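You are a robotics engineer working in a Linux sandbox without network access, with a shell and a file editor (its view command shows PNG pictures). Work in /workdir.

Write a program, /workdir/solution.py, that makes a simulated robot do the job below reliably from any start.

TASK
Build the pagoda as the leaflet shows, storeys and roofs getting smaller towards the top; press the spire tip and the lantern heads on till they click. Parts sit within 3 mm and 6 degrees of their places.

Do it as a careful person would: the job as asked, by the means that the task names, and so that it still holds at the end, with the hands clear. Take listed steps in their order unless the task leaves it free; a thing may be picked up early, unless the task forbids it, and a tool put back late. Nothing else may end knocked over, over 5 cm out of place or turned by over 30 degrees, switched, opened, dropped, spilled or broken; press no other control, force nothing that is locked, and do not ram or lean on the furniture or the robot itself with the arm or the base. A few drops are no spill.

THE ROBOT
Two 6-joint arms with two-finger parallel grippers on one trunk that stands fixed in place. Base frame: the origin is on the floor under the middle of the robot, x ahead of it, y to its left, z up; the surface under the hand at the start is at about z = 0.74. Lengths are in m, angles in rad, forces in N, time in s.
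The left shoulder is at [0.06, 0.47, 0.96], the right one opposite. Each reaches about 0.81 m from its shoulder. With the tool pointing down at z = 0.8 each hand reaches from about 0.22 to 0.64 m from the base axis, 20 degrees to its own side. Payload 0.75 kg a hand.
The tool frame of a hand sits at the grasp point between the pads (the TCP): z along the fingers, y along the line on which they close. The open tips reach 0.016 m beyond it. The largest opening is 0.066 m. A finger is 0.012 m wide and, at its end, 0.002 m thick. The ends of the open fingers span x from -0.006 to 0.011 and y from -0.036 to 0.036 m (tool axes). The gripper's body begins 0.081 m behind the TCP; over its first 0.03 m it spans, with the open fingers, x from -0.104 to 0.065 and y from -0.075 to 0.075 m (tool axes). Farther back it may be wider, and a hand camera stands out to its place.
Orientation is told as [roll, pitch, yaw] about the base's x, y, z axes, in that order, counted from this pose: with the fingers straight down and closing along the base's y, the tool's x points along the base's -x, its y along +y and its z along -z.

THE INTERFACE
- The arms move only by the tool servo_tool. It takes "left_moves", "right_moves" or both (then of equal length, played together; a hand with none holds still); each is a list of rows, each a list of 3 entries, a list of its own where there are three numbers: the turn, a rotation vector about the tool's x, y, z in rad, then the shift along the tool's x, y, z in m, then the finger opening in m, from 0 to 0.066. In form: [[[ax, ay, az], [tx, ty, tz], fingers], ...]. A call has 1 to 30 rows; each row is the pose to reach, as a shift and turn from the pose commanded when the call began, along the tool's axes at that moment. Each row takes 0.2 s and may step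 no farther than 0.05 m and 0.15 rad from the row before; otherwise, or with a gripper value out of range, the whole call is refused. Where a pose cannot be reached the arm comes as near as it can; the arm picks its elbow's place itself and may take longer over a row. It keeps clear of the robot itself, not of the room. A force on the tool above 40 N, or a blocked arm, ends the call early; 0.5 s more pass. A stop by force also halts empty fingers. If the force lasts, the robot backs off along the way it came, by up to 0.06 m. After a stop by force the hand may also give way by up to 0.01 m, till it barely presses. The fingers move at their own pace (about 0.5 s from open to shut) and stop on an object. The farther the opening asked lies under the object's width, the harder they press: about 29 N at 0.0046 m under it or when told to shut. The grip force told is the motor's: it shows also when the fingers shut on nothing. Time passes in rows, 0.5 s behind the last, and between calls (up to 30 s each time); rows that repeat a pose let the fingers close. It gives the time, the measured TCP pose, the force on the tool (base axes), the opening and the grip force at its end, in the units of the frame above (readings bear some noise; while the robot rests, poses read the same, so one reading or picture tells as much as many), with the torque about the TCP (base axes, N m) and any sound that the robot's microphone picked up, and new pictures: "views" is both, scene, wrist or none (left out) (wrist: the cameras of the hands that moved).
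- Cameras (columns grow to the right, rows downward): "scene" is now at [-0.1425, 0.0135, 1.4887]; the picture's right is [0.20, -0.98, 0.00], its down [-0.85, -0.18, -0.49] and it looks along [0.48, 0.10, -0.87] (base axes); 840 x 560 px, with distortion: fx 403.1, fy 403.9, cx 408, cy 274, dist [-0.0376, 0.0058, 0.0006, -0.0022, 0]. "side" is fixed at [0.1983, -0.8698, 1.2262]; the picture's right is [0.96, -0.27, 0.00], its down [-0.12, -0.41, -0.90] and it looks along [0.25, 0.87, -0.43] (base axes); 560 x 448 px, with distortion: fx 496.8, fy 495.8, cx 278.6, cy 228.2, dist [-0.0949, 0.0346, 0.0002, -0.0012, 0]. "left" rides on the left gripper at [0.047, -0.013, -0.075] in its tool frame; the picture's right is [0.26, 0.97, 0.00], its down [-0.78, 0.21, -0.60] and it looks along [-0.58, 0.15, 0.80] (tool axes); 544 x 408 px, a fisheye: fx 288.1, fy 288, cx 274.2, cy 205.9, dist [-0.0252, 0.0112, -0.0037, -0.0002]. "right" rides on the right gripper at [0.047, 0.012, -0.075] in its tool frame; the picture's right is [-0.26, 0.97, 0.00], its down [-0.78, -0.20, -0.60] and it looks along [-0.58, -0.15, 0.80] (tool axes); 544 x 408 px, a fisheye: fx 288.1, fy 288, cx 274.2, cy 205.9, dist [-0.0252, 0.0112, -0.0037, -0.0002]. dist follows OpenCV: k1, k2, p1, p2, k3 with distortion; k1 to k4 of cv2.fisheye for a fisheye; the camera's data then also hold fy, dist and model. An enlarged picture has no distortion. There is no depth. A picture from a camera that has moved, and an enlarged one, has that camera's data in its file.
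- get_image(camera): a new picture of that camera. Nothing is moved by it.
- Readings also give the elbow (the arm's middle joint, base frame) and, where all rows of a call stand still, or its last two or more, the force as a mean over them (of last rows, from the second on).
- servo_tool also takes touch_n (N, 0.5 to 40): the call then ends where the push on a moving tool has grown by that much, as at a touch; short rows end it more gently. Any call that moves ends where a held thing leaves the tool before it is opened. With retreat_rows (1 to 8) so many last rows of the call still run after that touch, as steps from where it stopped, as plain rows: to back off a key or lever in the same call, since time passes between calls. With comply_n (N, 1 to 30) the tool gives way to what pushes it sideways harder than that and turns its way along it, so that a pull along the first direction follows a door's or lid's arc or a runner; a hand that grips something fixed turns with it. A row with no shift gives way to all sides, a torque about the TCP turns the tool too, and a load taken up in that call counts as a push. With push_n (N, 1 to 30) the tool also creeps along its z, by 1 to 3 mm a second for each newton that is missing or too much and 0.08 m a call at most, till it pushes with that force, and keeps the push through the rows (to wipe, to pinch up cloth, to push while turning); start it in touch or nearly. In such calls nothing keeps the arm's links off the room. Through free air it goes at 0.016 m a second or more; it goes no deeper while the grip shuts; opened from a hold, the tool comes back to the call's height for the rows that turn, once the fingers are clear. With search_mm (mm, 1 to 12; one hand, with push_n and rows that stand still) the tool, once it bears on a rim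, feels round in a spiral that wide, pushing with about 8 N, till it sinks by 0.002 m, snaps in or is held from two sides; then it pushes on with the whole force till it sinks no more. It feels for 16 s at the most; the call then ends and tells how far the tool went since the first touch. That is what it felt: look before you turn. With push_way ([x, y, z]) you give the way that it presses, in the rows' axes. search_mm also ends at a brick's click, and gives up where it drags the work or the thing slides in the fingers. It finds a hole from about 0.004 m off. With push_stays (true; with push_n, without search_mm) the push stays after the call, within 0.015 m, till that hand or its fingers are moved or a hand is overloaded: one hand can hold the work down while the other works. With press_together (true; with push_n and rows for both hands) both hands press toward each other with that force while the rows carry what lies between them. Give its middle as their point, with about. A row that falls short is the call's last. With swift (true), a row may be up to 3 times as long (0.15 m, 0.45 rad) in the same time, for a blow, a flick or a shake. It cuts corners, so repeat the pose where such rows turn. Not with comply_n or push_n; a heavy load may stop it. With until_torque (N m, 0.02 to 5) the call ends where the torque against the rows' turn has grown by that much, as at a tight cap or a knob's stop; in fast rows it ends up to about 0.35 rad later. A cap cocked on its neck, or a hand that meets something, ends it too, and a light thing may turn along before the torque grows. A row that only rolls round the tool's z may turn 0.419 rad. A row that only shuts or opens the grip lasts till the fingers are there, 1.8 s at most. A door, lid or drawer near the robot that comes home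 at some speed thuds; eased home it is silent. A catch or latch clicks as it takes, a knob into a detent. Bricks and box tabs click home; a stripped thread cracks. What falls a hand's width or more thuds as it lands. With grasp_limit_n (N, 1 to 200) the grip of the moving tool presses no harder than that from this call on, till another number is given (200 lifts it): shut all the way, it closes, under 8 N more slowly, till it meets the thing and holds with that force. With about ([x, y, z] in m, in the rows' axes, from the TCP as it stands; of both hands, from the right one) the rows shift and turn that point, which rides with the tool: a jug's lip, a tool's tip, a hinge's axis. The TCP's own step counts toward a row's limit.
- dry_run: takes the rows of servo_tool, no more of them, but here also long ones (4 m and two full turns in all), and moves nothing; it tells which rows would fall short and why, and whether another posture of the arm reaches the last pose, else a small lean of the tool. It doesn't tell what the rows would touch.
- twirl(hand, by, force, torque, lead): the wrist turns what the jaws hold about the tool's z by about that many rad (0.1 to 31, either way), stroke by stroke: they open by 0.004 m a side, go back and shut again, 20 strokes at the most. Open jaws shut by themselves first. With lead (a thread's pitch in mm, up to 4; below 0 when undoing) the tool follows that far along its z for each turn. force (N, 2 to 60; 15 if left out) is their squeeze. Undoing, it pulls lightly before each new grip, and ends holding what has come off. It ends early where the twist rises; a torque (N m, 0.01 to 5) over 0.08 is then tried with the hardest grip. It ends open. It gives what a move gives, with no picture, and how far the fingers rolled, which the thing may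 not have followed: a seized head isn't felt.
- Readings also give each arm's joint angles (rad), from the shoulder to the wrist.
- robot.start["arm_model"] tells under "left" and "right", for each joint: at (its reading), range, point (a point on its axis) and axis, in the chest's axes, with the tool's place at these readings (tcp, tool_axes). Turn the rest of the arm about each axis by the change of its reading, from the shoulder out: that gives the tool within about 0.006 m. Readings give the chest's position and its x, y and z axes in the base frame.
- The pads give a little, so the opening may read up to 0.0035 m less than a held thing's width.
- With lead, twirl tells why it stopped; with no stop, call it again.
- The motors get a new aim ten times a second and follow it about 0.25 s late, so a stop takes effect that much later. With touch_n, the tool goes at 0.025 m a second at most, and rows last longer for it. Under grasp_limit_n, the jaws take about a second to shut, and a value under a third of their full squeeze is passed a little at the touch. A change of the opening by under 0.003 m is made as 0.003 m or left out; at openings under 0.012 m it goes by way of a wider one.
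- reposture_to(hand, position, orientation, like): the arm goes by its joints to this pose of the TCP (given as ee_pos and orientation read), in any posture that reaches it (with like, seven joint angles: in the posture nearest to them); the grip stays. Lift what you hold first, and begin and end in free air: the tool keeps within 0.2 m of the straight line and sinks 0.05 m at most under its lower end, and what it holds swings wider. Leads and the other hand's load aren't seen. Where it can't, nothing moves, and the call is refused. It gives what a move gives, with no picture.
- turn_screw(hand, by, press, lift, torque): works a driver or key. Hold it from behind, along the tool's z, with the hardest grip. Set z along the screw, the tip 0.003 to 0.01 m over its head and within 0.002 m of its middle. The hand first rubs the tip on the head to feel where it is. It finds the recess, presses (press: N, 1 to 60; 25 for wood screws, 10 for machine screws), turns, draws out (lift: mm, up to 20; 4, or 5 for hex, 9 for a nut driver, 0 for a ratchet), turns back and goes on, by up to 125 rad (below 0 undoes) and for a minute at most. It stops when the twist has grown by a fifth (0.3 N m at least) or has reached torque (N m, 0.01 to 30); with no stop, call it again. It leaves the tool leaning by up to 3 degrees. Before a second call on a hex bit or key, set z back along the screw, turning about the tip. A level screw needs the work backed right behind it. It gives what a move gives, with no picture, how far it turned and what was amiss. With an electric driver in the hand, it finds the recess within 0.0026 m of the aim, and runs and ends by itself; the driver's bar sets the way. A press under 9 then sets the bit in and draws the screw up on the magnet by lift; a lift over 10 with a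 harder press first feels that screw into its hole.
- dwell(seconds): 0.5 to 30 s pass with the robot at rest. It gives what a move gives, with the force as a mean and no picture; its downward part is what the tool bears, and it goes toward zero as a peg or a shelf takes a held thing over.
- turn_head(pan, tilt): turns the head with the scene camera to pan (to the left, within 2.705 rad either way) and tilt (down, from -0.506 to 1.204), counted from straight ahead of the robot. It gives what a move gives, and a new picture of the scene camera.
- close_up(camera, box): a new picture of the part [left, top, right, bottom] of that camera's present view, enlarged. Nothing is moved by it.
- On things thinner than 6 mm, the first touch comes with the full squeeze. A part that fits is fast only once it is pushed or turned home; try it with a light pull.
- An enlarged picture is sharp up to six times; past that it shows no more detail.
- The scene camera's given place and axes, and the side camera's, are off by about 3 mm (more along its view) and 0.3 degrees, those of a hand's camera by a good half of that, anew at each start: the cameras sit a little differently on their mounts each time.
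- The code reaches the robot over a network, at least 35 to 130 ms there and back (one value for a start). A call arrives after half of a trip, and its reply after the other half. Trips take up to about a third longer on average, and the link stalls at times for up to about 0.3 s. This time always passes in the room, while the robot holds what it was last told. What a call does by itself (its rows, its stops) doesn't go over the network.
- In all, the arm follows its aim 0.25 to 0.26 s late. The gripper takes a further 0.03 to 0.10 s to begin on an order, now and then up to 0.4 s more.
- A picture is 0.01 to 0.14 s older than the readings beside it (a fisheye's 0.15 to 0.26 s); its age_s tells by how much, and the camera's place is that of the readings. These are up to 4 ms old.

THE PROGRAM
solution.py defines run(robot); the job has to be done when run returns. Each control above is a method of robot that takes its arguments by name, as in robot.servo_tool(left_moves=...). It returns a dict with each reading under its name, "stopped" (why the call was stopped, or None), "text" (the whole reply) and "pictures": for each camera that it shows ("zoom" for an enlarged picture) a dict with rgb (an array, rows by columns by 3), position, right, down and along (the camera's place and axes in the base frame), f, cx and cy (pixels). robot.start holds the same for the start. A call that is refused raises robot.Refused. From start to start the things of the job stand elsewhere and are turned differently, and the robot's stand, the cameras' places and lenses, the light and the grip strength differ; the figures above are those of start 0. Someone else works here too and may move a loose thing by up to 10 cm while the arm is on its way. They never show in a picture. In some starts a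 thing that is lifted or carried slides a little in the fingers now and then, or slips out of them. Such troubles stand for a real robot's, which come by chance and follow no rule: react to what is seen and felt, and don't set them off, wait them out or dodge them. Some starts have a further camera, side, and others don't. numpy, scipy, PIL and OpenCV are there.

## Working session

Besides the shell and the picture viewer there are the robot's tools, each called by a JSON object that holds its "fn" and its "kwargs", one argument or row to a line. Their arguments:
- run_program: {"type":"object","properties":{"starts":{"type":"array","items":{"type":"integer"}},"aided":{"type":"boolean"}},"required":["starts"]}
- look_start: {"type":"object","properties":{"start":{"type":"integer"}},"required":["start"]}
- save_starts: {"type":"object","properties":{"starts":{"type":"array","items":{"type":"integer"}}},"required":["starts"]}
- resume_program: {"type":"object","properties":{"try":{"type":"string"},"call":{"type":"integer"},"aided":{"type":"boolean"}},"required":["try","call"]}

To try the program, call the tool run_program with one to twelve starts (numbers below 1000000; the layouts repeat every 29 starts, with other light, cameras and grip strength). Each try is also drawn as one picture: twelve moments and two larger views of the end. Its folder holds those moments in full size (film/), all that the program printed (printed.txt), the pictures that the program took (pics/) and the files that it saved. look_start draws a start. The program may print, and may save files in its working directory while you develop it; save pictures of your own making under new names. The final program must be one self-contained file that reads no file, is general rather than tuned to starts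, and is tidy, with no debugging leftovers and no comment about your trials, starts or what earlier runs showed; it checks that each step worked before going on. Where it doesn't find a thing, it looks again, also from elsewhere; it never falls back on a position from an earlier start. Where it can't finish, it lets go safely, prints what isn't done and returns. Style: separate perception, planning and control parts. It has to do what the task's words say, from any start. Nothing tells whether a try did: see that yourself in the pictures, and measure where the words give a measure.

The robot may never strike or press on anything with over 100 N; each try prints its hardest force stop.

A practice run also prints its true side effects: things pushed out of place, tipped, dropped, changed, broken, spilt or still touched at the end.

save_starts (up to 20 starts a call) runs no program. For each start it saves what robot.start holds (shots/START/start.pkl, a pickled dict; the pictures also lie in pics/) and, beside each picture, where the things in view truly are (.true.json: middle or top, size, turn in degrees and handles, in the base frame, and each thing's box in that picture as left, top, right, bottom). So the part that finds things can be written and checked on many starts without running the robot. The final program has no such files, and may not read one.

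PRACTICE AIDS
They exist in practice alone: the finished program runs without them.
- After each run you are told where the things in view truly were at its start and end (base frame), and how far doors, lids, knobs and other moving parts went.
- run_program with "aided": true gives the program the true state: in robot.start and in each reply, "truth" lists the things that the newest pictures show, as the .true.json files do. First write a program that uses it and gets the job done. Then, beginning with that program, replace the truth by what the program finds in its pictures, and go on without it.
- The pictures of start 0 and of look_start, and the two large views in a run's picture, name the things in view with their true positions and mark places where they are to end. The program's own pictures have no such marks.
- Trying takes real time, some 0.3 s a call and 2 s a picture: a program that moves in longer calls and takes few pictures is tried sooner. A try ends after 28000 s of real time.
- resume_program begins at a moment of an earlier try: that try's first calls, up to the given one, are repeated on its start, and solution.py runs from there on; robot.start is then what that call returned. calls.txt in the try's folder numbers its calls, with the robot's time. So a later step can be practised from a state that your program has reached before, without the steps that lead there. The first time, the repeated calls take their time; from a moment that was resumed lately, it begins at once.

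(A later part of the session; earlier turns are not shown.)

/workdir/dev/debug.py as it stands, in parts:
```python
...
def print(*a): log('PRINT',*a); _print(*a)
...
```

```bash
cd /workdir/runs/011_start24; ls | grep -v -e look -e state | head -30; ls film pics | head -40; cat printed.txt | tail; wc log.txt; sed -n 1,60p log.txt | cut -c1-420
```

```text
calls.pkl
calls.txt
film
film.png
log.txt
pics
printed.txt
solution.py
film:
00_0s.png
01_50s.png
02_72s.png
03_100s.png
04_124s.png
05_156s.png
06_195s.png
07_247s.png
08_309s.png
09_410s.png
10_507s.png
11_610s.png

pics:
000_left.json
000_left.png
000_right.json
000_right.png
000_scene.json
000_scene.png
000_side.json
000_side.png
007_scene.json
007_scene.png
008_zoom.json
008_zoom.png
009_zoom.json
009_zoom.png
010_zoom.json
010_zoom.png
011_zoom.json
011_zoom.png
012_zoom.json
012_zoom.png
013_zoom.json
013_zoom.png
019_left.json
019_left.png
029_left.json
    ~~~~~~~~~~~~^^
  File "solution.py", line 1680, in <lambda>
    old=getattr(cls,name); setattr(cls,name,lambda self,*a,**k:f(old,self,*a,**k))
                                                               ~^^^^^^^^^^^^^^^^^
  File "solution.py", line 1758, in _
    if RECOVERS[0]>MAX_RECOVER: raise SystemError('too many recoveries')
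                                ^^^^^^^^^^^^^^^^^^^^^^^^^^^^^^^^^^^^^^^^
SystemError: too many recoveries

calls 433 looks 37 real 833s cpu 61s
  133  2533 15921 log.txt
[  11    22]   look1 scene f1534 0.2s: base 0.90/354/1.4/s17, leaflet 0.78/58/1.1/s4  
[  11    44] SURVEY missing [] 24s
[  11    44] PICK stairs left [284.  -4. 779.] lean0 o43 q[-1.13  0.82  1.25  0.    1.08 -1.14]
[  15    68]   look2 left f288 0.5s: parts tray 0.88/255/8.4/s10, storey 4 0.76/114/0.7/s2, storey 2 0.93/105/0.5/s2, base 0.86/98/0.5/s0, stairs 0.80/110/0.2/s1, head 2 0.63/114/0.9/s3, post 1 0.58/83/0.3/s1, leaflet 0.98/20/0.9/s3  
[  21    74]   settle [ 6.66  3.12  4.03 -0.49 -0.22  0.39] -> [ 0.04  0.77 -0.82 -0.85 -0.76  0.17] 5 calls
[  23    77]   look3 left f288 0.3s: parts tray 0.86/245/0.7/s5, storey 2 0.92/105/0.1/s0, storey 4 0.80/105/0.2/s0, stairs 0.68/97/0.3/s1, base 0.84/53/0.2/s1, leaflet 0.99/15/0.1/s0  
[  25    78]   settle [-1.01 -1.03 -3.63 -0.19 -0.11 -0.27] -> [ 0.18 -0.21  0.57  0.45  0.01  0.04] 2 calls
[  27    84]   end pick w 0.031 truth err (array([ 0.9, -2.7,  0.3,  0.2]), 1) base (array([ 0.3, -2.8,  0.2,  0.2]), 0)
[  27    84] MOUNT stairs left [378. 158. 776.] lean0 o43 q[-0.77  0.6   1.68 -0.    0.85 -0.9 ]
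[  29    90]   look4 left f288 0.5s: base 0.82/171/3.0/s5, stairs 0.75/90/0.2/s1, roof 2 0.79/57/5.8/s8, storey 2 0.94/53/0.9/s2, roof tray 0.92/26/1.3/s6, parts tray 0.78/22/0.1/s0  
[  31    94]   look5 left f288 0.2s: base 0.79/150/0.4/s3, stairs 0.74/90/0.1/s0, roof 2 0.77/47/0.1/s0, storey 2 0.92/36/0.3/s1, roof tray 0.94/22/0.3/s1, parts tray 0.79/19/0.1/s0  
[  32    95]   look6 left f1043 0.1s: stairs 0.71/90/0.2/s2, base 0.85/12/0.1/s0  
[  46   113]   settle [-0.91 -1.03 -6.24  0.46 -0.18 -0.09] -> [ 0.35  0.86 -0.78  0.37 -1.39 -0.11] 14 calls
[  49   118]   lower [[-0.4 2.3 -15.6 1] [-0.5 2.3 -15.5 9] [-0.6 2.1 -15.1 12]] tilt [ 0.47 -1.27  0.01]
[  56   126]   settle [-1.82  5.64 -4.51  0.8   0.09 -0.27] -> [-0.1  -0.07 -0.2  -0.25  0.68  0.1 ] 6 calls
[  61   134]   lower [[1.8 -0.1 -15.7 -2] [1.3 0.0 -15.9 4] [-0.4 0.5 -14.7 7] [-1.6 0.5 -14.0 8] [-1.9 0.4 -14.2 9]] tilt [ 2.7   3.44 -0.46]
[  69   144]   settle [ 2.76 -1.18 -2.16  0.09 -0.33  0.17] -> [-0.15 -0.23  0.16 -0.09 -0.11 -0.05] 7 calls
[  72   149]   lower [[-1.5 1.0 -15.7 4] [-1.9 1.3 -15.7 8] [-1.8 1.4 -15.5 12]] tilt [ 0.12  0.14 -0.16]
[  87   167]   settle [ 2.92 -1.76 -0.47 -0.19 -0.24 -0.04] -> [ 0.96 -1.16  1.3   0.67  0.61 -0.02] 14 calls
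[  94   177]   lower [[-1.4 -0.1 -13.5 -2] [-2.1 -0.2 -11.5 0] [-2.0 0.0 -11.5 4] [-1.6 -0.1 -9.6 1] [-1.0 -0.0 -6.3 1] [0.5 -0.1 -5.8 5] [0.5 -0.0 -5.7 12]] tilt [ 1.67  0.37 -0.01]
[  98   183]   look7 left f288 0.3s: base 0.77/176/1.4/s14, stairs 0.76/86/0.6/s3, roof 2 0.80/71/0.1/s0, storey 2 0.91/67/0.1/s0, roof tray 0.84/33/0.3/s2, parts tray 0.84/22/0.1/s0, roof 1 0.64/18/4.2/s5, leaflet 0.99/14/0.6/s1  
[  98   183]   end mount w 0.0434 truth err (array([ 0.3, -1.9, -1.3, -0.4]), 0) base (array([ 0.8, -1.5,  0.1,  0. ]), 0)
[  98   184] PICK post 1 left [309. -77. 781.] lean15 o23 q[-1.07  1.01  0.88 -0.24  1.11 -2.08]
[ 100   188]   look8 left f288 0.3s: parts tray 0.85/216/1.0/s2, ring 1 0.89/108/0.2/s0, base 0.87/99/1.0/s2, post 1 0.64/57/1.3/s9, storey 3 0.88/28/0.1/s0  
[ 102   191]   settle [-1.33 -1.91  3.99 -0.46  0.04 -0.16] -> [-0.68 -0.72  1.15 -0.48 -0.33  0.01] 1 calls
[ 104   193]   look9 left f288 0.3s: parts tray 0.90/168/0.1/s1, ring 1 0.87/108/0.4/s1, post 1 0.70/81/0.5/s4, base 0.88/69/0.1/s0  
[ 105   194]   settle [-2.18 -2.45 -1.03 -0.34 -0.27 -0.29] -> [-0.59 -0.52  0.19 -0.49  0.71  0.24] 1 calls
[ 107   198]   end pick w 0.0106 truth err None base (array([ 0.9, -0.9,  0.1, -0. ]), 0)
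[ 107   199] MOUNT post 1 left [335. 212. 778.] lean14 o23 q[-0.74  0.56  1.78 -0.03  1.04 -0.06]
[ 110   211]   look10 left f288 0.4s: base 0.79/142/2.2/s3, roof 2 0.93/106/2.0/s9, post 1 0.52/64/0.2/s0, roof tray 0.79/42/0.3/s1, roof 1 0.89/36/1.2/s2  
[ 112   216]   look11 left f288 0.3s: base 0.72/109/0.3/s1, roof 2 0.87/87/0.3/s1, post 1 0.67/63/0.1/s0, roof tray 0.84/31/0.2/s1, stairs 0.56/21/0.6/s1, roof 1 0.82/18/0.8/s2  
[ 113   217]   look12 left f1469 0.1s: post 1 0.73/65/0.4/s2, base 0.77/18/0.1/s1  
[ 116   221]   settle [ 2.22  1.48 -5.61  0.2  -0.07  0.05] -> [ 0.04  0.04  0.53 -0.06  0.52  1.22] 3 calls
[ 124   233]   lower [[-0.6 -0.5 -13.3 2] [-0.2 -0.6 -10.1 2] [0.0 -0.5 -7.5 5] [-0.8 -0.1 -7.3 12] [-0.7 -0.3 -5.3 15] [-0.5 -0.2 -1.8 14] [-0.7 -0.0 -0.7 14] [-0.4 0.1 0.1 15]] tilt [0.99 1.7  2.06]
[ 128   240]   look13 left f288 0.3s: base 0.75/157/0.3/s2, roof 2 0.90/103/0.5/s3, post 1 0.80/62/0.4/s1, stairs 0.60/44/0.3/s1, roof tray 0.90/33/0.1/s1, parts tray 0.90/25/0.3/s1, roof 1 0.89/25/0.1/s0  
[ 128   240]   end mount w 0.0228 truth err None base (array([ 0.5, -0.6,  0. ,  0.1]), 0)
[ 130   246] PICK post 2 right [ 412. -211.  778.] lean30 o23 q[0.4  0.63 1.74 0.67 0.94 1.04]
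[ 133   254]   look14 right f288 0.4s: parts tray 0.77/224/10.1/s8, head 2 0.68/109/0.5/s1, post 2 0.63/82/2.2/s15, storey 1 0.90/77/0.3/s1, storey 5 0.90/62/0.5/s1, spire 0.88/41/0.3/s0, storey 3 0.97/39/0.6/s2  
[ 135   257]   look15 right f288 0.3s: parts tray 0.73/170/0.4/s3, head 2 0.69/109/0.1/s0, storey 1 0.94/88/0.1/s0, post 2 0.66/82/0.4/s3, ring 3 0.93/42/0.1/s0, spire 0.84/41/0.1/s0, storey 5 0.87/21/0.1/s0  
[ 137   260]   look16 right f288 0.2s: parts tray 0.76/146/0.2/s2, head 2 0.70/109/0.1/s0, storey 1 0.97/86/0.3/s1, post 2 0.70/81/0.2/s1, ring 3 0.93/60/0.0/s0, spire 0.86/41/0.0/s0  
[ 139   262]   settle [-1.89 -0.18 -1.66 -0.06 -0.03  0.2 ] -> [ 0.56  0.11 -0.51 -0.12 -0.29  0.5 ] 1 calls
[ 141   265]   look17 right f288 0.3s: parts tray 0.73/126/0.2/s1, head 2 0.76/109/0.1/s0, post 2 0.72/55/0.1/s0, storey 1 0.96/55/0.2/s1, ring 3 0.83/50/0.1/s0, spire 0.86/41/0.1/s0  
[ 148   271]   settle [ 0.39  0.2  -4.16 -0.19 -0.14 -0.31] -> [ 0.5   0.24  0.22 -0.03 -0.07  0.11] 7 calls
[ 150   276]   end pick w 0.0108 truth err None base (array([-0.4, -1.1,  0.1, -0.1]), 0)
[ 150   276] MOUNT post 2 right [345.  84. 777.] lean30 o23 q[0.99 0.94 1.11 0.49 0.74 2.13]
[ 153   289]   look18 right f288 0.5s: base 0.78/209/2.7/s3, ring 2 0.76/111/0.6/s1, stairs 0.74/91/0.2/s0, post 2 0.79/45/0.2/s0, post 1 0.59/34/1.2/s2  
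[ 155   294]   look19 right f288 0.2s: base 0.80/77/1.0/s5, post 2 0.84/43/0.1/s0, stairs 0.82/42/0.2/s1, ring 2 0.84/39/0.6/s2  
[ 156   295]   look20 right f1486 0.1s: post 2 0.89/44/0.3/s3  
[ 170   314]   settle [ 9.05  1.52 -0.27  1.49  0.19 -0.55] -> [ 1.12  0.38  0.01  0.03 -0.22  1.22] 14 calls
[ 172   317]   lower [[-1.7 -3.4 -17.8 3] [-1.7 -3.2 -17.5 4]] tilt [-1.23  0.36  1.77]
[ 183   332]   settle [ 0.8   1.3  -0.86  0.03  0.23 -0.31] -> [-0.01 -0.22  0.99  0.96 -0.2  -2.83] 10 calls
[ 190   343]   lower [[-1.0 -1.7 -15.6 3] [-0.9 -1.9 -12.2 0] [-0.8 -2.0 -11.7 1] [0.0 -1.2 -8.4 0] [-0.0 -1.3 -7.2 5] [-0.3 -1.6 -7.2 7] [-0.4 -1.8 -7.1 8]] tilt [-1.06  0.11 -0.41]
[ 194   350]   look21 right f288 0.2s: base 0.83/136/0.5/s2, ring 2 0.77/111/0.2/s0, post 2 0.72/65/0.7/s1, stairs 0.76/49/0.1/s0  
[ 194   350]   end mount w 0.0226 truth err None base (array([-0.9, -1.9,  0.1, -0.3]), 0)
[ 197   361] PICK head 1 left [287. 361. 767.] lean15 o36 q[-0.36  0.33  2.31 -0.16  0.74 -0.29]
[ 200   366]   look22 left f288 0.4s: roof 2 0.91/107/1.3/s5, roof tray 0.91/71/3.2/s21, head 1 0.77/62/0.3/s1, roof 4 0.62/31/2.9/s3, roof 1 0.92/16/0.9/s1, base 0.72/15/0.2/s0  
[ 202   369]   look23 left f288 0.4s: roof 1 0.89/102/0.5/s2, roof 2 0.87/100/0.5/s2, roof tray 0.89/92/0.4/s5, roof 4 0.77/91/0.4/s2, head 1 0.87/62/0.1/s0, base 0.85/42/0.8/s3, post 1 0.85/39/1.3/s4, roof 3 0.97/14/3.5/s2  
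[ 204   372]   look24 left f288 0.2s: roof 2 0.90/104/0.3/s1, roof tray 0.86/76/0.3/s2, head 1 0.84/62/0.2/s1, roof 4 0.70/57/0.3/s1, roof 1 0.86/34/0.2/s0, base 0.88/23/0.1/s0  
[ 207   375]   settle [-2.77  2.19 -0.42  0.19  0.73 -0.09] -> [ 0.09  1.16  0.88 -0.2   0.14  0.82] 2 calls
[ 209   377]   look25 left f288 0.2s: roof 2 0.87/102/0.7/s6, roof tray 0.84/65/0.3/s2, head 1 0.81/62/0.4/s5, roof 4 0.90/20/0.1/s0  
```

View /workdir/runs/011_start24/film.png

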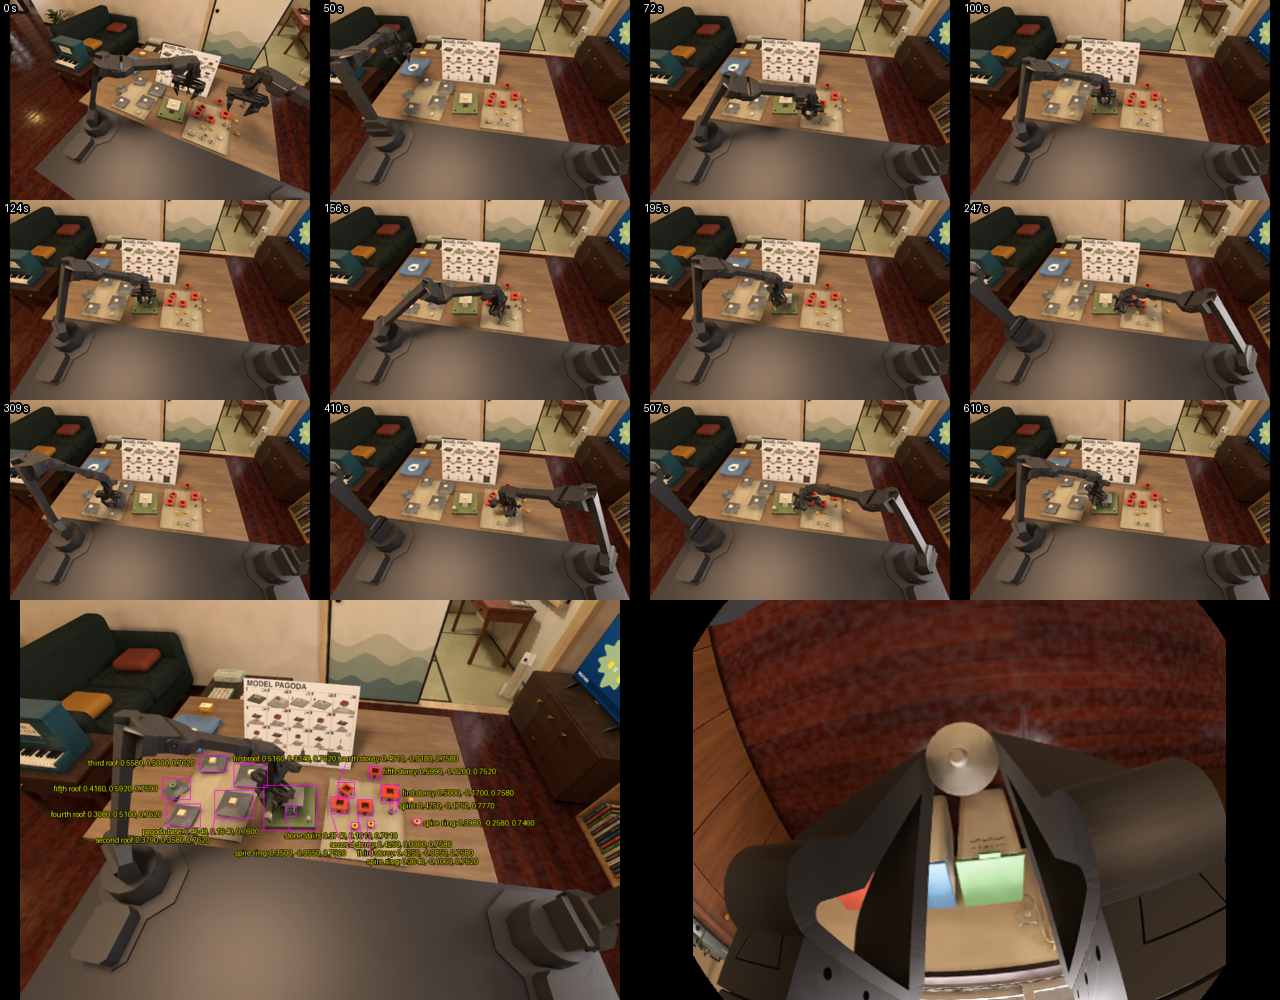

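```bash
cd /workdir/runs/011_start24; sed -n 61,133p log.txt | grep -v look | cut -c1-520 | head -40
```

```text
[ 210   378]   settle [-3.03  1.88 -2.29  0.43  0.22  0.34] -> [ 0.47 -0.29  0.24  0.3   0.33  0.18] 1 calls
[ 212   383]   end pick w 0.0228 truth err None base (array([-2. , -1. ,  0.5, -0.1]), 0)
[ 212   384] MOUNT head 1 left [328. 212. 797.] lean15 o36 q[-0.84  0.49  1.84  0.17  1.03  0.5 ]
[ 231   424]   settle [-2.58 -2.68 -6.03  0.05  1.02 -0.09] -> [0.64 0.1  1.92 1.02 0.1  0.1 ] 14 calls
[ 239   440]   lower [[-2.4 1.0 -13.4 6] [-1.0 1.1 -12.2 4] [-0.1 0.0 -10.8 9] [-0.4 0.5 -9.9 15] [-1.0 -0.9 -8.6 19] [-2.3 -0.4 -6.6 22] [-1.0 -1.0 -5.2 19] [3.7 -3.8 2.9 10]] tilt [ 0.5  -0.86 -0.76]
[ 251   465]   press [[-0.6 0.5 -1.5 -1 3 12] [-1.7 -0.0 -2.1 -2 4 16] [-1.4 -0.5 -2.5 -1 4 21] [-1.5 -2.2 -6.7 2 1 14] [-1.3 -1.8 -10.1 3 0 11] [-1.0 -0.7 -10.9 3 0 13] [-3.1 3.9 -14.8 2 1 11] [-2.9 3.6 -14.9 0 3 15] [-2.3 3.3 -15.1 0 5 19] [0.6 -0.4 -17.0 2 3 17] [0.6 -0.6 -17.1 3 3 20] [0.4 -0.7 -17.1 0 4 21]]
[ 255   472]   end mount w 0.036 truth err None base (array([-1.7,  0.4,  0.5, -0.1]), 0)
[ 257   479] PICK head 2 right [ 324. -155.  765.] lean30 o36 q[ 0.99  0.81  1.42 -0.25  1.38 -0.4 ]
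[ 265   494]   settle [ 2.05 -6.28 -2.56 -0.74  0.65 -1.07] -> [ 0.41  1.08  2.17  0.05  0.47 -0.78] 2 calls
[ 273   501]   settle [ 0.49 -1.7  -1.85 -0.26 -0.1  -0.1 ] -> [ 0.03  0.18 -0.13 -0.21 -0.04  1.86] 6 calls
[ 275   506]   end pick w 0.023 truth err None base (array([-1.9,  0.2,  0.5, -0.1]), 0)
[ 275   507] MOUNT head 2 right [343.  86. 796.] lean29 o36 q[1.   0.91 1.1  0.46 0.78 2.18]
[ 295   553]   settle [ 2.04  3.89 -0.05  0.66 -0.64  0.  ] -> [-0.35  0.15  1.29 -0.59 -0.11  0.64] 14 calls
[ 299   561]   lower [[-1.4 -1.3 -14.4 2] [-0.6 -1.6 -12.1 6] [-1.0 -2.3 -12.1 6] [-1.3 -2.8 -12.1 8]] tilt [-2.77  0.33  1.67]
[ 302   568]   settle [ 0.73  2.51 -1.07  0.09 -0.2  -0.1 ] -> [-0.11 -0.25 -0.31  0.08 -0.2  -0.52] 2 calls
[ 307   577]   lower [[0.1 -1.5 -13.5 2] [-1.4 -2.2 -12.8 4] [-0.8 -1.8 -12.0 6] [-0.4 -1.3 -11.8 8] [-0.3 -1.1 -11.7 9]] tilt [-1.67  0.03  0.65]
[ 309   582]   settle [ 0.35 -0.8  -3.6   0.22 -0.08  0.05] -> [ 0.18 -0.03 -0.82 -0.01 -0.05  0.27] 1 calls
[ 315   593]   lower [[-0.7 -2.7 -17.5 -1] [0.6 0.6 -12.4 -2] [-1.3 -2.8 -14.2 -1] [-0.2 -0.9 -12.3 1] [-0.4 -1.3 -12.2 3] [-0.3 -1.2 -12.1 4]] tilt [-2.4   0.31  3.66]
[ 328   617]   settle [ 2.37  1.77 -0.58  0.34  0.19 -0.6 ] -> [-0.13  0.1  -0.04  0.31  0.18 -0.03] 12 calls
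[ 332   624]   lower [[-1.7 -2.3 -15.2 1] [-1.8 -2.4 -14.3 5] [-1.9 -1.9 -14.2 4] [-2.3 -1.9 -14.2 7]] tilt [-1.19  0.28  1.09]
[ 335   630]   settle [-2.85 -2.53 -5.   -0.19  0.13  0.37] -> [-0.17 -0.05  0.79 -0.2  -0.18 -0.07] 2 calls
[ 338   635]   lower [[-1.3 -1.1 -13.9 -3] [-0.1 -1.4 -13.4 -1] [-0.1 -2.0 -12.9 0]] tilt [-1.66 -0.07  0.7 ]
[ 353   661]   settle [ 3.1   1.26 -1.11  0.11 -0.4  -0.22] -> [-0.14 -0.12 -1.01 -0.77  0.32  1.09] 14 calls
[ 357   667]   lower [[-0.7 -1.8 -15.7 -3] [-1.2 -1.3 -14.5 -2] [-1.6 -1.6 -14.4 0] [-0.9 -1.4 -14.3 0]] tilt [-2.5   0.62  2.52]
[ 370   690]   settle [-1.39  1.66 -2.02 -0.06 -0.06  0.5 ] -> [-0.24  0.17  0.   -0.28  0.02 -1.18] 12 calls
[ 374   696]   lower [[-1.9 -2.5 -16.7 3] [-1.4 -1.9 -14.5 3] [-1.6 -2.8 -14.5 5] [-0.8 -1.8 -14.1 7]] tilt [-1.64 -0.13 -0.04]
[ 380   707]   settle [-1.62 -1.3  -4.21 -0.21 -0.08 -0.15] -> [-0.14  0.12  0.03 -0.08  0.14  0.52] 5 calls
[ 383   712]   lower [[1.0 -1.5 -14.6 -1] [0.3 -1.3 -14.4 0] [-1.9 -1.5 -14.3 2]] tilt [-1.29  0.73  1.79]
[ 398   736]   settle [ 0.67 -1.13 -3.71 -0.14  0.39 -0.35] -> [-0.57  0.    0.17  0.3  -0.02 -0.33] 14 calls
[ 401   741]   lower [[-1.3 -1.5 -14.7 2] [-1.0 -2.3 -14.3 3] [-0.4 -2.4 -14.1 4]] tilt [-1.01 -0.25  0.34]
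[ 416   764]   settle [-1.7   3.05 -0.01  0.38 -0.12 -0.08] -> [-0.48  0.02 -0.25 -0.58  0.34  1.15] 14 calls
[ 420   771]   lower [[0.1 -1.9 -17.3 -1] [0.6 0.2 -14.4 -2] [0.0 -0.2 -14.2 0] [-0.4 -2.2 -14.3 1]] tilt [-2.82  0.17  3.37]
[ 421   773] PRINT head 2: it doesn't go in
[ 430   801] SURVEY missing [] 8s
[ 430   809] PICK head 1 left [353. 223. 773.] lean13 o36 q[-0.68  0.58  1.77 -0.04  1.02 -0.12]
[ 433   833] PRINT head 1: the head 1 isn't where it was
[ 433   833] PRINT ne 1594, in pick
    ~~~~~~~~~^^^^^^^^^^^^^^^^
    raise Trouble(f"the {name} isn't where it was")
<run_path>.Trouble: the head 1 isn't where it was
```

```bash
cd /workdir; cat > dev/c1.py <<'E'
import pickle,numpy as np,sys
np.set_printoptions(precision=1,suppress=True,linewidth=220,floatmode='fixed')
C=pickle.load(open(sys.argv[1]+'/calls.pkl','rb'))
a,b=int(sys.argv[2]),int(sys.argv[3])
prev={}
f=lambda v:' '.join(f'{x*1e3:6.1f}' for x in v)
for c in C:
    if 'aim' not in c: continue
    p=prev.get(c['side']); prev[c['side']]=c
    if p and a<=c['n']<=b:
        print(c['n'],c['side'][0],f"{c['rows']:2d}",'dA',f(c['aim']-p['aim']),'| dq',f(c['q']-p['q']),'| q-A',f(c['q']-c['aim']),'| F',np.array(c['F']))
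E
python dev/c1.py runs/011_start24 31 70
```

```text
33 l  2 dA    0.0   14.1    0.0   -9.3  -18.4    8.5 | dq   -0.4   17.2    1.1   -3.0  -12.7    2.3 | q-A   -6.6  -10.7    1.7    0.4    1.8   -5.6 | F [-1.3  1.2  2.1]
34 l  2 dA    0.0    0.0    0.0   -2.6   -4.8    2.3 | dq    0.1    0.9   -0.7   -4.5   -0.8    4.8 | q-A   -6.5   -9.8    1.0   -1.4    5.9   -3.1 | F [-3.9  3.1  2.2]
35 l  2 dA    0.0    0.0    0.0    0.0   -0.6    0.0 | dq    0.4    1.3    0.3   -1.0    0.6    1.1 | q-A   -6.1   -8.5    1.3   -2.5    7.1   -2.0 | F [-4.9  3.6  1.3]
36 l  2 dA    0.0    0.0    0.0    0.0   -2.6    0.0 | dq    0.0    0.0    0.0    0.0    0.0    0.0 | q-A   -6.1   -8.5    1.3   -2.5    9.7   -2.0 | F [-5.6  4.3  1.5]
37 l  2 dA    0.0    0.0    0.0    0.0   -1.6    0.0 | dq    0.7    1.7   -1.1   -1.7   -7.4    5.9 | q-A   -5.3   -6.9    0.2   -4.1    3.9    3.9 | F [-3.1  2.1  2.2]
38 l  2 dA    0.0    0.0  -18.2    0.0   26.2    0.3 | dq    0.9    0.1  -14.4   -2.7   24.3    2.3 | q-A   -4.4   -6.8    3.9   -6.8    2.0    6.0 | F [-5.1  4.0  0.5]
39 l  2 dA    0.0    0.0    0.0    0.0    5.0   -2.6 | dq    0.1    1.5   -5.2    0.1   10.6   -3.4 | q-A   -4.3   -5.3   -1.3   -6.7    7.6    5.2 | F [-6.0  4.2  1.4]
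40 l  2 dA    0.0    0.0    0.0    0.0    6.3   -1.3 | dq   -0.5   -0.5    0.9    1.7   -1.8   -1.5 | q-A   -4.8   -5.8   -0.4   -5.0   -0.5    5.1 | F [-1.1 -0.1  1.3]
41 l  2 dA    0.0    0.0    0.0    0.0   -0.1   -1.9 | dq   -0.2    0.2   -0.3    0.0    0.1   -0.2 | q-A   -5.0   -5.7   -0.7   -4.9   -0.2    6.8 | F [-0.9  0.9  1.3]
42 l  2 dA    0.0    0.0    0.0    0.0    1.2   -1.4 | dq    0.3    0.1   -0.1   -0.2    2.6   -3.6 | q-A   -4.6   -5.6   -0.8   -5.1    1.2    4.6 | F [-0.5  0.6  0.6]
43 l  2 dA    0.0    0.0    0.0    0.0    0.2    0.0 | dq    0.7   -0.1    0.8   -0.9    1.5    1.3 | q-A   -3.9   -5.7   -0.0   -6.0    2.5    5.9 | F [-3.0  2.1  1.4]
44 l  2 dA    0.0    0.0    0.0    0.0   -5.2    0.0 | dq    0.1    0.8   -1.5    1.7    2.1   -2.0 | q-A   -3.8   -5.0   -1.5   -4.3    9.8    3.8 | F [-2.3  1.8  0.6]
45 l  2 dA    0.0    0.0    0.0   -5.1    0.7   11.3 | dq   -0.7   -0.2    0.7   -2.7   -5.6   -0.0 | q-A   -4.5   -5.1   -0.8   -1.9    3.5   -7.5 | F [-1.9  1.3  0.4]
46 l  2 dA    0.0    0.0    0.0   -4.3    3.8    1.2 | dq    0.3   -0.4    0.8   -3.5   -0.4    4.4 | q-A   -4.2   -5.5    0.0   -1.1   -0.7   -4.4 | F [-0.6  0.6  0.1]
47 l  2 dA    0.0   12.9    0.0    2.9  -11.9    0.0 | dq   -0.3    5.5   -1.1   -2.9   -9.3    1.9 | q-A   -4.5  -12.9   -1.1   -6.9    1.9   -2.5 | F [-1.7  0.4  1.2]
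48 l  2 dA    0.0    7.7    0.0    5.9    1.8  -10.5 | dq   -0.5   -0.3    0.8    1.8   -1.9    0.5 | q-A   -5.0  -20.9   -0.3  -11.0   -1.8    8.5 | F [-4.2  2.6  8.7]
49 l  2 dA    0.0    7.7    0.0    5.7   -0.5   -3.6 | dq    0.1    2.7   -3.4    0.9    4.3   -0.6 | q-A   -4.9  -25.9   -3.7  -15.7    3.0   11.6 | F [-5.7  4.9 11.8]
50 l  3 dA  -20.0  -60.2   15.2   10.4  -11.7  -18.6 | dq  -10.0  -19.0    8.2   15.1  -11.2  -24.1 | q-A    5.0   15.3  -10.7  -11.0    3.5    6.1 | F [ 5.9 -4.5 -3.6]
51 l  2 dA    0.0    0.0   18.3   11.6  -12.3   -4.0 | dq   -0.5    0.7   15.7    9.8  -11.6   -0.6 | q-A    4.5   16.0  -13.3  -12.8    4.2    9.5 | F [ 5.5 -4.4 -2.1]
52 l  2 dA    0.0    0.0    0.0    5.2    8.0   -4.3 | dq   -0.2   -0.8    4.0   10.1    8.4   -8.3 | q-A    4.3   15.2   -9.3   -7.9    4.6    5.5 | F [ 3.8 -2.3 -3.3]
53 l  2 dA    0.0    0.0    0.0   -9.2  -10.3   12.8 | dq   -0.8    0.0    0.4   -4.9  -10.4    4.3 | q-A    3.5   15.2   -9.0   -3.7    4.5   -3.0 | F [ 4.1 -2.5 -2.9]
54 l  2 dA    0.0    0.0    0.0    9.1   -0.6  -13.1 | dq   -0.2   -0.5    0.6    1.1   -3.5   -0.7 | q-A    3.4   14.7   -8.4  -11.7    1.6    9.4 | F [ 5.0 -4.2 -2.1]
55 l  2 dA    0.0    0.0    0.0    2.3    2.1   -2.5 | dq    0.2    0.9   -0.3   11.7    0.4  -10.9 | q-A    3.6   15.6   -8.7   -2.4   -0.2    1.0 | F [ 4.2 -2.9 -3.7]
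56 l  2 dA    0.0    0.0    0.0   -8.4    0.5   12.3 | dq   -2.6   -1.7    0.3   -1.8    2.8    2.4 | q-A    1.0   13.9   -8.5    4.2    2.2   -8.9 | F [ 4.6 -4.3 -4.5]
57 l  2 dA    0.0    0.0   19.5    0.0  -28.1    0.0 | dq    0.3   -5.8   17.6   -8.2  -21.1   11.0 | q-A    1.2    8.1  -10.4   -4.1    9.2    2.1 | F [ 6.0 -4.7 -1.6]
58 l  2 dA    0.0    0.0   14.6    7.1  -28.7  -11.4 | dq   -0.4   -8.2   15.3    2.4  -22.9   -8.2 | q-A    0.8   -0.1   -9.7   -8.8   15.0    5.4 | F [ 1.8 -2.3  4.2]
59 l  2 dA    0.0    0.0   14.8    3.5  -24.1   -2.6 | dq   -0.2   -2.7   10.6    5.1  -23.8    1.3 | q-A    0.6   -2.8  -13.9   -7.1   15.2    9.2 | F [ 2.6 -1.8  7.0]
60 l  2 dA    0.0    0.0   14.9    0.0  -19.5   -3.6 | dq    0.5   -3.2    9.4    3.5  -18.3   -5.2 | q-A    1.1   -5.9  -19.3   -3.6   16.4    7.6 | F [ 3.4 -2.4  8.2]
61 l  2 dA    0.0    0.0   14.8  -10.3  -16.4    0.0 | dq    3.7   -9.5   18.7   -8.8  -26.7    0.7 | q-A    4.8  -15.4  -15.5   -2.2    6.2    8.3 | F [ 4.8 -2.3  9.1]
62 l  5 dA   12.8   23.3 -100.2  -12.4  133.5   28.8 | dq    1.1   25.8  -72.7  -14.7  126.3   19.7 | q-A   -6.8  -12.9   12.0   -4.5   -1.1   -0.9 | F [-5.2  4.2  2.2]
63 l  2 dA    0.0    4.6    0.0    5.9  -21.0  -10.0 | dq    0.5    7.4   -6.1    2.1  -12.5   -0.5 | q-A   -6.3  -10.2    5.9   -8.3    7.4    8.7 | F [-5.5  4.6  1.6]
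64 l  2 dA    0.0    0.0    0.0    1.4   11.6   -2.9 | dq    0.7    3.8   -6.7   -0.2   12.7   -1.6 | q-A   -5.7   -6.4   -0.9   -9.9    8.5   10.0 | F [-5.0  4.1  1.0]
65 l  2 dA    0.0    0.0    0.0    0.3    6.6   -0.7 | dq   -0.6    1.0   -1.1    2.5    5.1   -2.1 | q-A   -6.3   -5.4   -2.0   -7.7    7.0    8.6 | F [-4.1  3.3  1.0]
66 l  2 dA    0.0    0.0    0.0    0.0   -0.7    0.0 | dq    0.0   -0.4    0.7   -0.0   -0.3    0.0 | q-A   -6.2   -5.7   -1.3   -7.7    7.3    8.7 | F [-3.8  3.6  1.4]
67 l  2 dA    0.0    0.0    0.0    0.0   -1.7    0.0 | dq    0.5   -0.4    0.7    0.1   -3.2   -1.4 | q-A   -5.7   -6.1   -0.6   -7.7    5.7    7.2 | F [-2.8  1.0  0.8]
68 l  2 dA    0.0    0.0    0.0    0.0   -1.0    0.0 | dq    0.0    0.0    0.0    0.0    0.0    0.0 | q-A   -5.7   -6.1   -0.6   -7.7    6.7    7.2 | F [-2.4  2.7  0.9]
69 l  2 dA    0.0    0.0    0.0    0.0   -0.3    0.0 | dq   -0.7   -0.1    0.6    1.8   -1.9   -1.7 | q-A   -6.4   -6.3    0.0   -5.9    5.1    5.5 | F [-1.7  0.9  0.8]
70 l  2 dA    0.0   11.7    0.0    0.0   -7.6    0.0 | dq   -0.0    2.6   -0.4    0.2   -9.3    0.1 | q-A   -6.4  -15.4   -0.3   -5.7    3.5    5.6 | F [-2.2  2.1  3.9]
```

```bash
cd /workdir; python dev/c1.py runs/011_start24 280 330
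```

```text
282 r  2 dA    0.0    0.0    7.9   16.0  -33.4   -9.9 | dq    0.1    0.5   -0.2   11.6  -28.8   -3.3 | q-A   -2.7   -1.8   -9.0  -13.1   10.8   10.8 | F [-2.1 -3.0  2.4]
283 r  2 dA    0.0    0.0    7.5    4.0   -0.5   -7.1 | dq    0.0    1.0    7.6    3.9   -7.8   -5.2 | q-A   -2.6   -0.9   -8.9  -13.1    3.4   12.7 | F [2.1 2.6 1.6]
284 r  2 dA    0.0    0.0    0.0    1.9    5.1   -5.0 | dq   -0.1   -1.2    2.6    5.1    4.1   -6.1 | q-A   -2.8   -2.0   -6.2   -9.8    2.4   11.6 | F [-1.9 -1.9  1.0]
285 r  2 dA    0.0    0.0    0.0    0.0   -7.5   -4.2 | dq   -0.3    3.5   -3.0    1.3    3.6   -4.0 | q-A   -3.1    1.5   -9.2   -8.5   13.5   11.7 | F [-5.3 -8.2  2.4]
286 r  2 dA    0.0    0.0    0.0    0.0   -0.3   -4.8 | dq    0.0    0.0    0.0    0.0    0.0    0.0 | q-A   -3.1    1.5   -9.2   -8.5   13.7   16.5 | F [-4.4 -6.8  1.0]
287 r  2 dA    0.0    0.0    0.0    0.0   -1.4   -3.4 | dq    0.4    0.7   -0.9    0.5  -11.6  -11.7 | q-A   -2.6    2.1  -10.2   -8.0    3.5    8.2 | F [0.7 0.4 1.2]
288 r  2 dA    0.0    0.0    0.0  -16.7    8.4   21.1 | dq   -0.2    0.4   -2.1  -14.8   15.7   11.4 | q-A   -2.8    2.6  -12.3   -6.1   10.7   -1.5 | F [-2.6 -4.4  3.0]
289 r  2 dA    0.0    0.0    0.0   14.7   -2.9    0.0 | dq    0.1   -0.5    2.0    5.0   -6.7    5.7 | q-A   -2.8    2.1  -10.3  -15.8    6.9    4.2 | F [-0.5 -1.7  0.8]
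290 r  2 dA    0.0    0.0    0.0    4.8   -2.2  -10.7 | dq    0.4    0.0   -1.0    7.4   -0.3   -0.4 | q-A   -2.4    2.1  -11.2  -13.1    8.8   14.5 | F [-3.1 -4.9  2.5]
291 r  2 dA    0.0    0.0    0.0  -13.6    0.0   -0.9 | dq   -0.5   -0.5    1.1  -10.3    0.7   -8.0 | q-A   -2.9    1.6  -10.2   -9.8    9.6    7.4 | F [-3.4 -5.2  2.3]
292 r  2 dA    0.0    0.0    0.0   13.2    0.2    0.0 | dq    0.1   -0.1   -0.1   11.9   -0.3   -0.6 | q-A   -2.8    1.4  -10.2  -11.2    9.1    6.9 | F [-2.2 -5.0  1.7]
293 r  2 dA    0.0    0.0    0.0   -6.4   -0.2   11.4 | dq    0.2    0.4   -0.8   -5.3   -0.2   12.0 | q-A   -2.6    1.8  -11.0  -10.1    9.1    7.5 | F [ 0.3 -1.1  1.1]
294 r  2 dA    0.0    0.0    0.0    0.0    0.0   -4.7 | dq    0.2   -1.1    1.6   -1.7   -2.0    1.3 | q-A   -2.4    0.7   -9.4  -11.8    7.0   13.5 | F [0.0 0.0 1.0]
295 r  2 dA    0.0    0.0    0.0    2.8    0.0   -3.3 | dq    0.0    0.0    0.0    0.0    0.0    0.0 | q-A   -2.4    0.7   -9.4  -14.6    7.0   16.8 | F [ 0.6 -0.5  1.3]
296 r  2 dA    0.0    0.0   15.6   13.4  -25.0   -7.9 | dq   -0.4    0.3    4.7    9.1  -15.3   -9.9 | q-A   -2.9    1.0  -20.4  -18.9   16.7   14.8 | F [2.0 2.5 2.0]
297 r  2 dA    0.0    0.0   12.9    7.2   -4.3   -5.8 | dq    0.0   -3.0   19.7   20.9  -25.7  -13.9 | q-A   -2.8   -1.9  -13.5   -5.3   -4.7    6.7 | F [4.2 6.6 5.5]
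298 r  2 dA    0.0    0.0   11.8    6.3  -20.9    0.0 | dq   -0.6   -1.8    7.6   11.4  -13.0   -8.0 | q-A   -3.5   -3.7  -17.7   -0.2    3.2   -1.3 | F [4.2 5.9 6.1]
299 r  2 dA    0.0    0.0   10.7    0.0   -6.9  -11.6 | dq    0.7   -1.9    5.8    3.5  -10.8   -1.3 | q-A   -2.8   -5.6  -22.5    3.3   -0.7    8.9 | F [3.5 5.3 7.7]
300 r  5 dA    1.8    1.9  -71.7  -48.7   85.4   46.1 | dq    0.4    1.7  -41.9  -54.6   86.5   32.6 | q-A   -4.3   -5.8    7.2   -2.6    0.5   -4.5 | F [-3.4 -7.0  1.8]
301 r  2 dA    0.0   13.0  -21.8    0.0    7.7  -25.7 | dq    0.2   13.1  -23.7   -5.2   12.8   -9.9 | q-A   -4.1   -5.6    5.4   -7.8    5.6   11.3 | F [-5.2 -9.2  1.3]
302 r  2 dA    0.0    0.0    0.0    9.5    1.8   15.1 | dq    0.1    0.5   -0.5    4.0   -0.7    7.8 | q-A   -4.0   -5.2    4.9  -13.4    3.1    4.0 | F [-4.2 -8.7  1.1]
303 r  2 dA    0.0    0.0   28.7    9.2  -26.2  -14.6 | dq    0.6    2.4    9.4   12.7  -20.2   -8.2 | q-A   -3.4   -2.7  -14.3   -9.8    9.1   10.5 | F [0.7 1.8 2.2]
304 r  2 dA    0.0    0.0   12.0    0.0  -12.5    0.0 | dq   -0.9    1.0    2.9    3.9  -11.6   -4.5 | q-A   -4.3   -1.7  -23.5   -5.9    9.9    6.0 | F [1.9 2.4 4.4]
305 r  2 dA    0.0    0.0    9.8    0.0   -1.2   -6.0 | dq   -0.3   -2.1    8.2    6.9   -6.8   -4.3 | q-A   -4.5   -3.8  -25.0    1.0    4.4    7.7 | F [3.9 5.4 6.3]
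306 r  2 dA    0.0    0.0   11.3   13.4  -11.3   -2.9 | dq    0.1   -5.7   13.9    6.4  -13.1    0.9 | q-A   -4.5   -9.5  -22.5   -6.1    2.5   11.5 | F [3.6 4.8 7.5]
307 r  2 dA    0.0    0.0   12.7    6.1  -16.7   -3.1 | dq   -0.4   -3.9   10.9    8.9  -11.8   -9.7 | q-A   -4.9  -13.4  -24.3   -3.2    7.5    4.8 | F [3.1 4.8 9.2]
308 r  4 dA    1.5  -33.2  -64.2  -43.0   59.5   39.4 | dq    3.2   -1.0  -40.1  -49.9   62.8   44.7 | q-A   -3.2   18.9   -0.2  -10.1   10.7   10.1 | F [-0.6 -0.4 -2.9]
309 r  2 dA    0.0    0.0   19.3    0.0  -11.7    4.3 | dq   -1.1   -0.4   12.5    7.7  -15.1   -7.1 | q-A   -4.3   18.5   -7.0   -2.4    7.3   -1.2 | F [ 5.9  8.6 -2.1]
310 r  2 dA    0.0    0.0   15.5   20.7  -24.4  -17.4 | dq    0.3    0.6    1.7   11.5  -15.5   -4.8 | q-A   -4.0   19.1  -20.8  -11.6   16.2   11.4 | F [ 5.5  8.0 -1.2]
311 r  2 dA    0.0    0.0    9.0   -8.8    3.9    0.0 | dq    1.1   -2.7   21.2   -2.6  -15.1   -3.3 | q-A   -3.0   16.4   -8.6   -5.4   -2.8    8.1 | F [ 6.6  9.4 -2.2]
312 r  2 dA    0.0    0.0   17.3   20.4  -39.1    9.0 | dq    0.3   -0.3    0.8   10.0  -19.0    2.9 | q-A   -2.6   16.1  -25.1  -15.8   17.4    1.9 | F [ 3.9  5.0 -0.7]
313 r  2 dA    0.0    0.0    9.3  -12.4    0.0    3.4 | dq    2.7   -5.7   16.2   -7.0  -12.3   10.7 | q-A    0.0   10.5  -18.1  -10.3    5.1    9.2 | F [2.9 3.9 1.4]
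314 r  2 dA    0.0    0.0   13.9   11.5  -22.0    7.0 | dq   -0.3   -5.5   16.7   15.1  -22.5   -0.5 | q-A   -0.3    4.9  -15.4   -6.7    4.5    1.7 | F [4.5 6.3 2.6]
315 r  2 dA    0.0    0.0   12.9    7.4  -17.4    0.0 | dq    0.3   -6.0   16.7   11.3  -20.5    0.9 | q-A   -0.0   -1.1  -11.5   -2.8    1.4    2.6 | F [4.5 6.3 4.0]
316 r  5 dA   -7.6   23.5  -91.5  -34.9  108.6  -16.5 | dq   -1.9   19.4  -74.6  -43.5  112.7  -14.8 | q-A    5.7   -5.2    5.4  -11.5    5.5    4.4 | F [-5.3 -8.5  2.2]
317 r  2 dA    0.0    0.0    0.0   -2.5  -16.5   19.6 | dq    0.1    3.6   -5.0   -0.0  -10.3   11.3 | q-A    5.8   -1.6    0.4   -9.0   11.7   -3.9 | F [-5.5 -8.5  2.1]
318 r  2 dA    0.0    0.0    0.0   -3.4    6.7    7.0 | dq   -0.8   -1.3    0.2   -3.9    3.6   14.5 | q-A    4.9   -2.9    0.6   -9.5    8.6    3.6 | F [-4.5 -8.1  0.9]
319 r  2 dA    0.0    0.0    0.0    6.9   -1.9   -7.8 | dq   -0.8    1.3   -0.1    0.9   -0.8   -1.7 | q-A    4.1   -1.6    0.5  -15.4    9.7    9.7 | F [-6.1 -8.8  1.5]
320 r  2 dA    0.0    0.0    0.0    5.3   -0.4   -6.9 | dq    0.7    0.7   -2.9   13.0   -2.2   -9.7 | q-A    4.8   -0.9   -2.4   -7.7    7.9    6.9 | F [-0.1 -2.5  1.3]
321 r  2 dA    0.0    0.0    0.0   -9.9    5.9    7.5 | dq    0.3    0.2   -0.7   -1.2   -0.5   -0.4 | q-A    5.1   -0.7   -3.1    1.0    1.5   -1.0 | F [0.2 0.5 1.4]
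322 r  2 dA    0.0    0.0    0.0   -9.0    2.2    3.4 | dq   -0.7   -0.5    1.8   -5.0    1.6   -3.5 | q-A    4.4   -1.2   -1.3    4.9    0.9   -7.9 | F [2.6 3.2 0.4]
323 r  2 dA    0.0    0.0    0.0   -1.1   -0.4    1.0 | dq    0.0    0.0    0.0    0.0    0.0    0.0 | q-A    4.4   -1.2   -1.3    6.0    1.3   -8.9 | F [1.6 3.2 0.3]
324 r  2 dA    0.0    0.0    0.0   -2.2    0.8    2.3 | dq    0.4    0.1   -0.7  -18.7    4.1   13.7 | q-A    4.8   -1.0   -2.0  -10.5    4.6    2.5 | F [-1.6 -3.6  0.2]
325 r  2 dA    0.0    0.0    0.0   12.8   -5.3   -9.2 | dq   -0.5    0.8   -3.3    4.2    3.6   -1.0 | q-A    4.3   -0.2   -5.3  -19.1   13.4   10.6 | F [-6.2 -8.9  1.3]
326 r  2 dA    0.0    0.0    0.0    6.5    0.0   -4.1 | dq    0.7   -0.1    0.9   15.2   -3.5   -0.7 | q-A    5.1   -0.3   -4.4  -10.4    9.9   14.1 | F [-4.2 -4.5  1.8]
327 r  2 dA    0.0    0.0    0.0  -12.8    8.2   -0.6 | dq   -0.5    0.6   -0.5  -13.0    4.1   -2.8 | q-A    4.5    0.3   -4.9  -10.6    5.8   11.9 | F [-2.9 -1.8  1.2]
328 r  2 dA    0.0    0.0    0.0    8.4   -6.1   -2.8 | dq    0.3    3.2   -4.8    2.7    2.6   -5.6 | q-A    4.8    3.5   -9.8  -16.2   14.5    9.0 | F [-5.5 -8.4  1.0]
329 r  2 dA    0.0    0.0   13.0   10.2  -20.4   -1.8 | dq   -0.6    0.1    9.6   15.4  -27.3   -1.5 | q-A    4.2    3.6  -13.2  -11.0    7.5    9.3 | F [2.3 3.3 0.7]
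330 r  2 dA    0.0    0.0   10.3    3.3   -4.6   -4.4 | dq   -1.9   -0.3    6.8   13.0   -8.8  -11.1 | q-A    2.3    3.3  -16.7   -1.3    3.3    2.6 | F [3.5 7.3 4.9]
```

```bash
cd /workdir; ls runs/008_start2 runs/009_start2 runs/006_start2 runs/008_start17; cat runs/009_start2/solution.py | tail -60; head -20 runs/011_start24/calls.txt | cut -c1-250
```

```text
runs/006_start2:
calls.txt
film
film.png
pics
printed.txt
rec.pkl
solution.py

runs/008_start17:
calls.txt
film
film.png
pics
printed.txt
rec.pkl
solution.py

runs/008_start2:
calls.txt
film
film.png
pics
printed.txt
rec.pkl
solution.py

runs/009_start2:
calls.txt
film
film.png
pics
printed.txt
rec.pkl
solution.py
                a[h+'_moves']=[[log((C@M)[:3,:3]).tolist(),(C@M)[:3,3].tolist(),s.grip[h]] for M in p]
                s.cmd[h]=p[-1]
            s.r=s.robot.servo_tool(views=views if i+30>=n else 'none',**a,**kw)
            if s.r['stopped']: print('stopped',s.r['stopped']);break
        return s.r
    def line(s,h,B,step=0.03,ang=0.1,A=None):
        A=s.cmd[h] if A is None else A
        n=int(max(1,np.ceil(np.linalg.norm(B[:3,3]-A[:3,3])/step),np.ceil(np.linalg.norm(log(A[:3,:3].T@B[:3,:3]))/ang)))
        return [interp(A,B,(i+1)/n) for i in range(n)]
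    def jpath(s,h,B):
        qa,qb=ik(h,s.cmd[h]),ik(h,B)
        for n in range(1,200):
            P=[fk(h,qa+(qb-qa)*i/n) for i in range(n+1)]
            if all(np.linalg.norm(a[:3,3]-b[:3,3])<.04 and np.linalg.norm(log(a[:3,:3].T@b[:3,:3]))<.13 for a,b in zip(P,P[1:])): return P[1:]
    def zoom(s,cam,box):
        return s.robot.close_up(camera=cam,box=[int(round(b)) for b in box])['pictures']['zoom']
def proj(p,X):
    d=np.atleast_2d(X)-p['position']
    x,y,z=d@p['right'],d@p['down'],d@p['along']
    if p.get('model')=='fisheye':
        r=np.hypot(x,y)+1e-12;t=np.arctan2(r,z);k=p['dist'];t2=t*t
        g=t*(1+t2*(k[0]+t2*(k[1]+t2*(k[2]+t2*k[3]))))/r
        a,b=x*g,y*g
    else:
        a,b=x/z,y/z
        if 'dist' in p:
            k=p['dist'];r2=a*a+b*b;g=1+r2*(k[0]+r2*(k[1]+r2*k[4]))
            a,b=a*g+2*k[2]*a*b+k[3]*(r2+2*a*a),b*g+k[2]*(r2+2*b*b)+2*k[3]*a*b
    return np.stack([p['cx']+p['f']*a,p['cy']+p.get('fy',p['f'])*b],-1)
PARK={'left':down([.10,.78,1.10],1.45),'right':down([.10,-.78,1.10],-1.45)}
def run(robot):
    b=Bot(robot); rec=[]
    t=[t for t in robot.start['truth'] if t['name']=='pagoda base'][0]
    c=np.array(t['centre'])
    h='left'; az=np.arctan2(*(c-SH[h])[1::-1])
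    M0=down(c+[-.02*np.cos(az),-.02*np.sin(az),.085],az,0.15)
    b.play({h:b.jpath(h,M0)})
    M=M0.copy(); M[2,3]+=.01
    r=robot.reposture_to(hand=h,position=M[:3,3].tolist(),orientation=Rot.from_matrix(M[:3,:3]@R0).as_euler('xyz').tolist())
    b.cmd[h]=M
    q0=ik(h,M0); rng=np.random.default_rng(1)
    def go(qs,tag,v):
        r=b.play({h:[fk(h,q) for q in qs]},views='wrist' if v else 'none')
        rec.append((tag,qs[-1].copy(),r))
    go([q0]*3,'0',1)
    for i in range(20):
        q=q0+[0,0,0,rng.uniform(-.01,.01),rng.uniform(-.01,.01),0]
        go([q]*3,'a',1)
    for i in range(20):
        q=q0+[0,0,0,rng.uniform(-.01,.01),rng.uniform(-.01,.01),0]
        go([q+[0,0,0,0,0,.1]]+[q]*3,'b',0)
    for i in range(20):
        M=M0.copy();M[:3,3]+=rng.uniform(-.002,.002,3); q=ik(h,M)
        k=np.array([.02,-.04,-.03,.02,.04,.03])
        go([q+k,q+k,q+k*.5]+[q]*4,'c',1)
    for i in range(8):
        for z in [.02]+list(np.arange(0,-.0101,-.002)):
            M=M0.copy();M[2,3]+=z+i*.0003; q=ik(h,M)
            go([q]*3,'d',i<3)
    pickle.dump((t,rec),open('rec.pkl','wb'))
1 5.5 s servo_tool
2 9.3 s servo_tool
3 14.8 s servo_tool
4 17.8 s servo_tool
5 19.1 s turn_head
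6 20.9 s close_up
7 21.1 s close_up
8 21.2 s close_up
9 21.3 s close_up
10 21.5 s close_up
11 21.6 s close_up
12 49.8 s servo_tool
13 55.2 s servo_tool
14 56.2 s servo_tool
15 56.3 s get_image
16 58.7 s servo_tool
17 59.7 s servo_tool
18 60.8 s servo_tool
19 61.8 s servo_tool
20 62.8 s servo_tool
```

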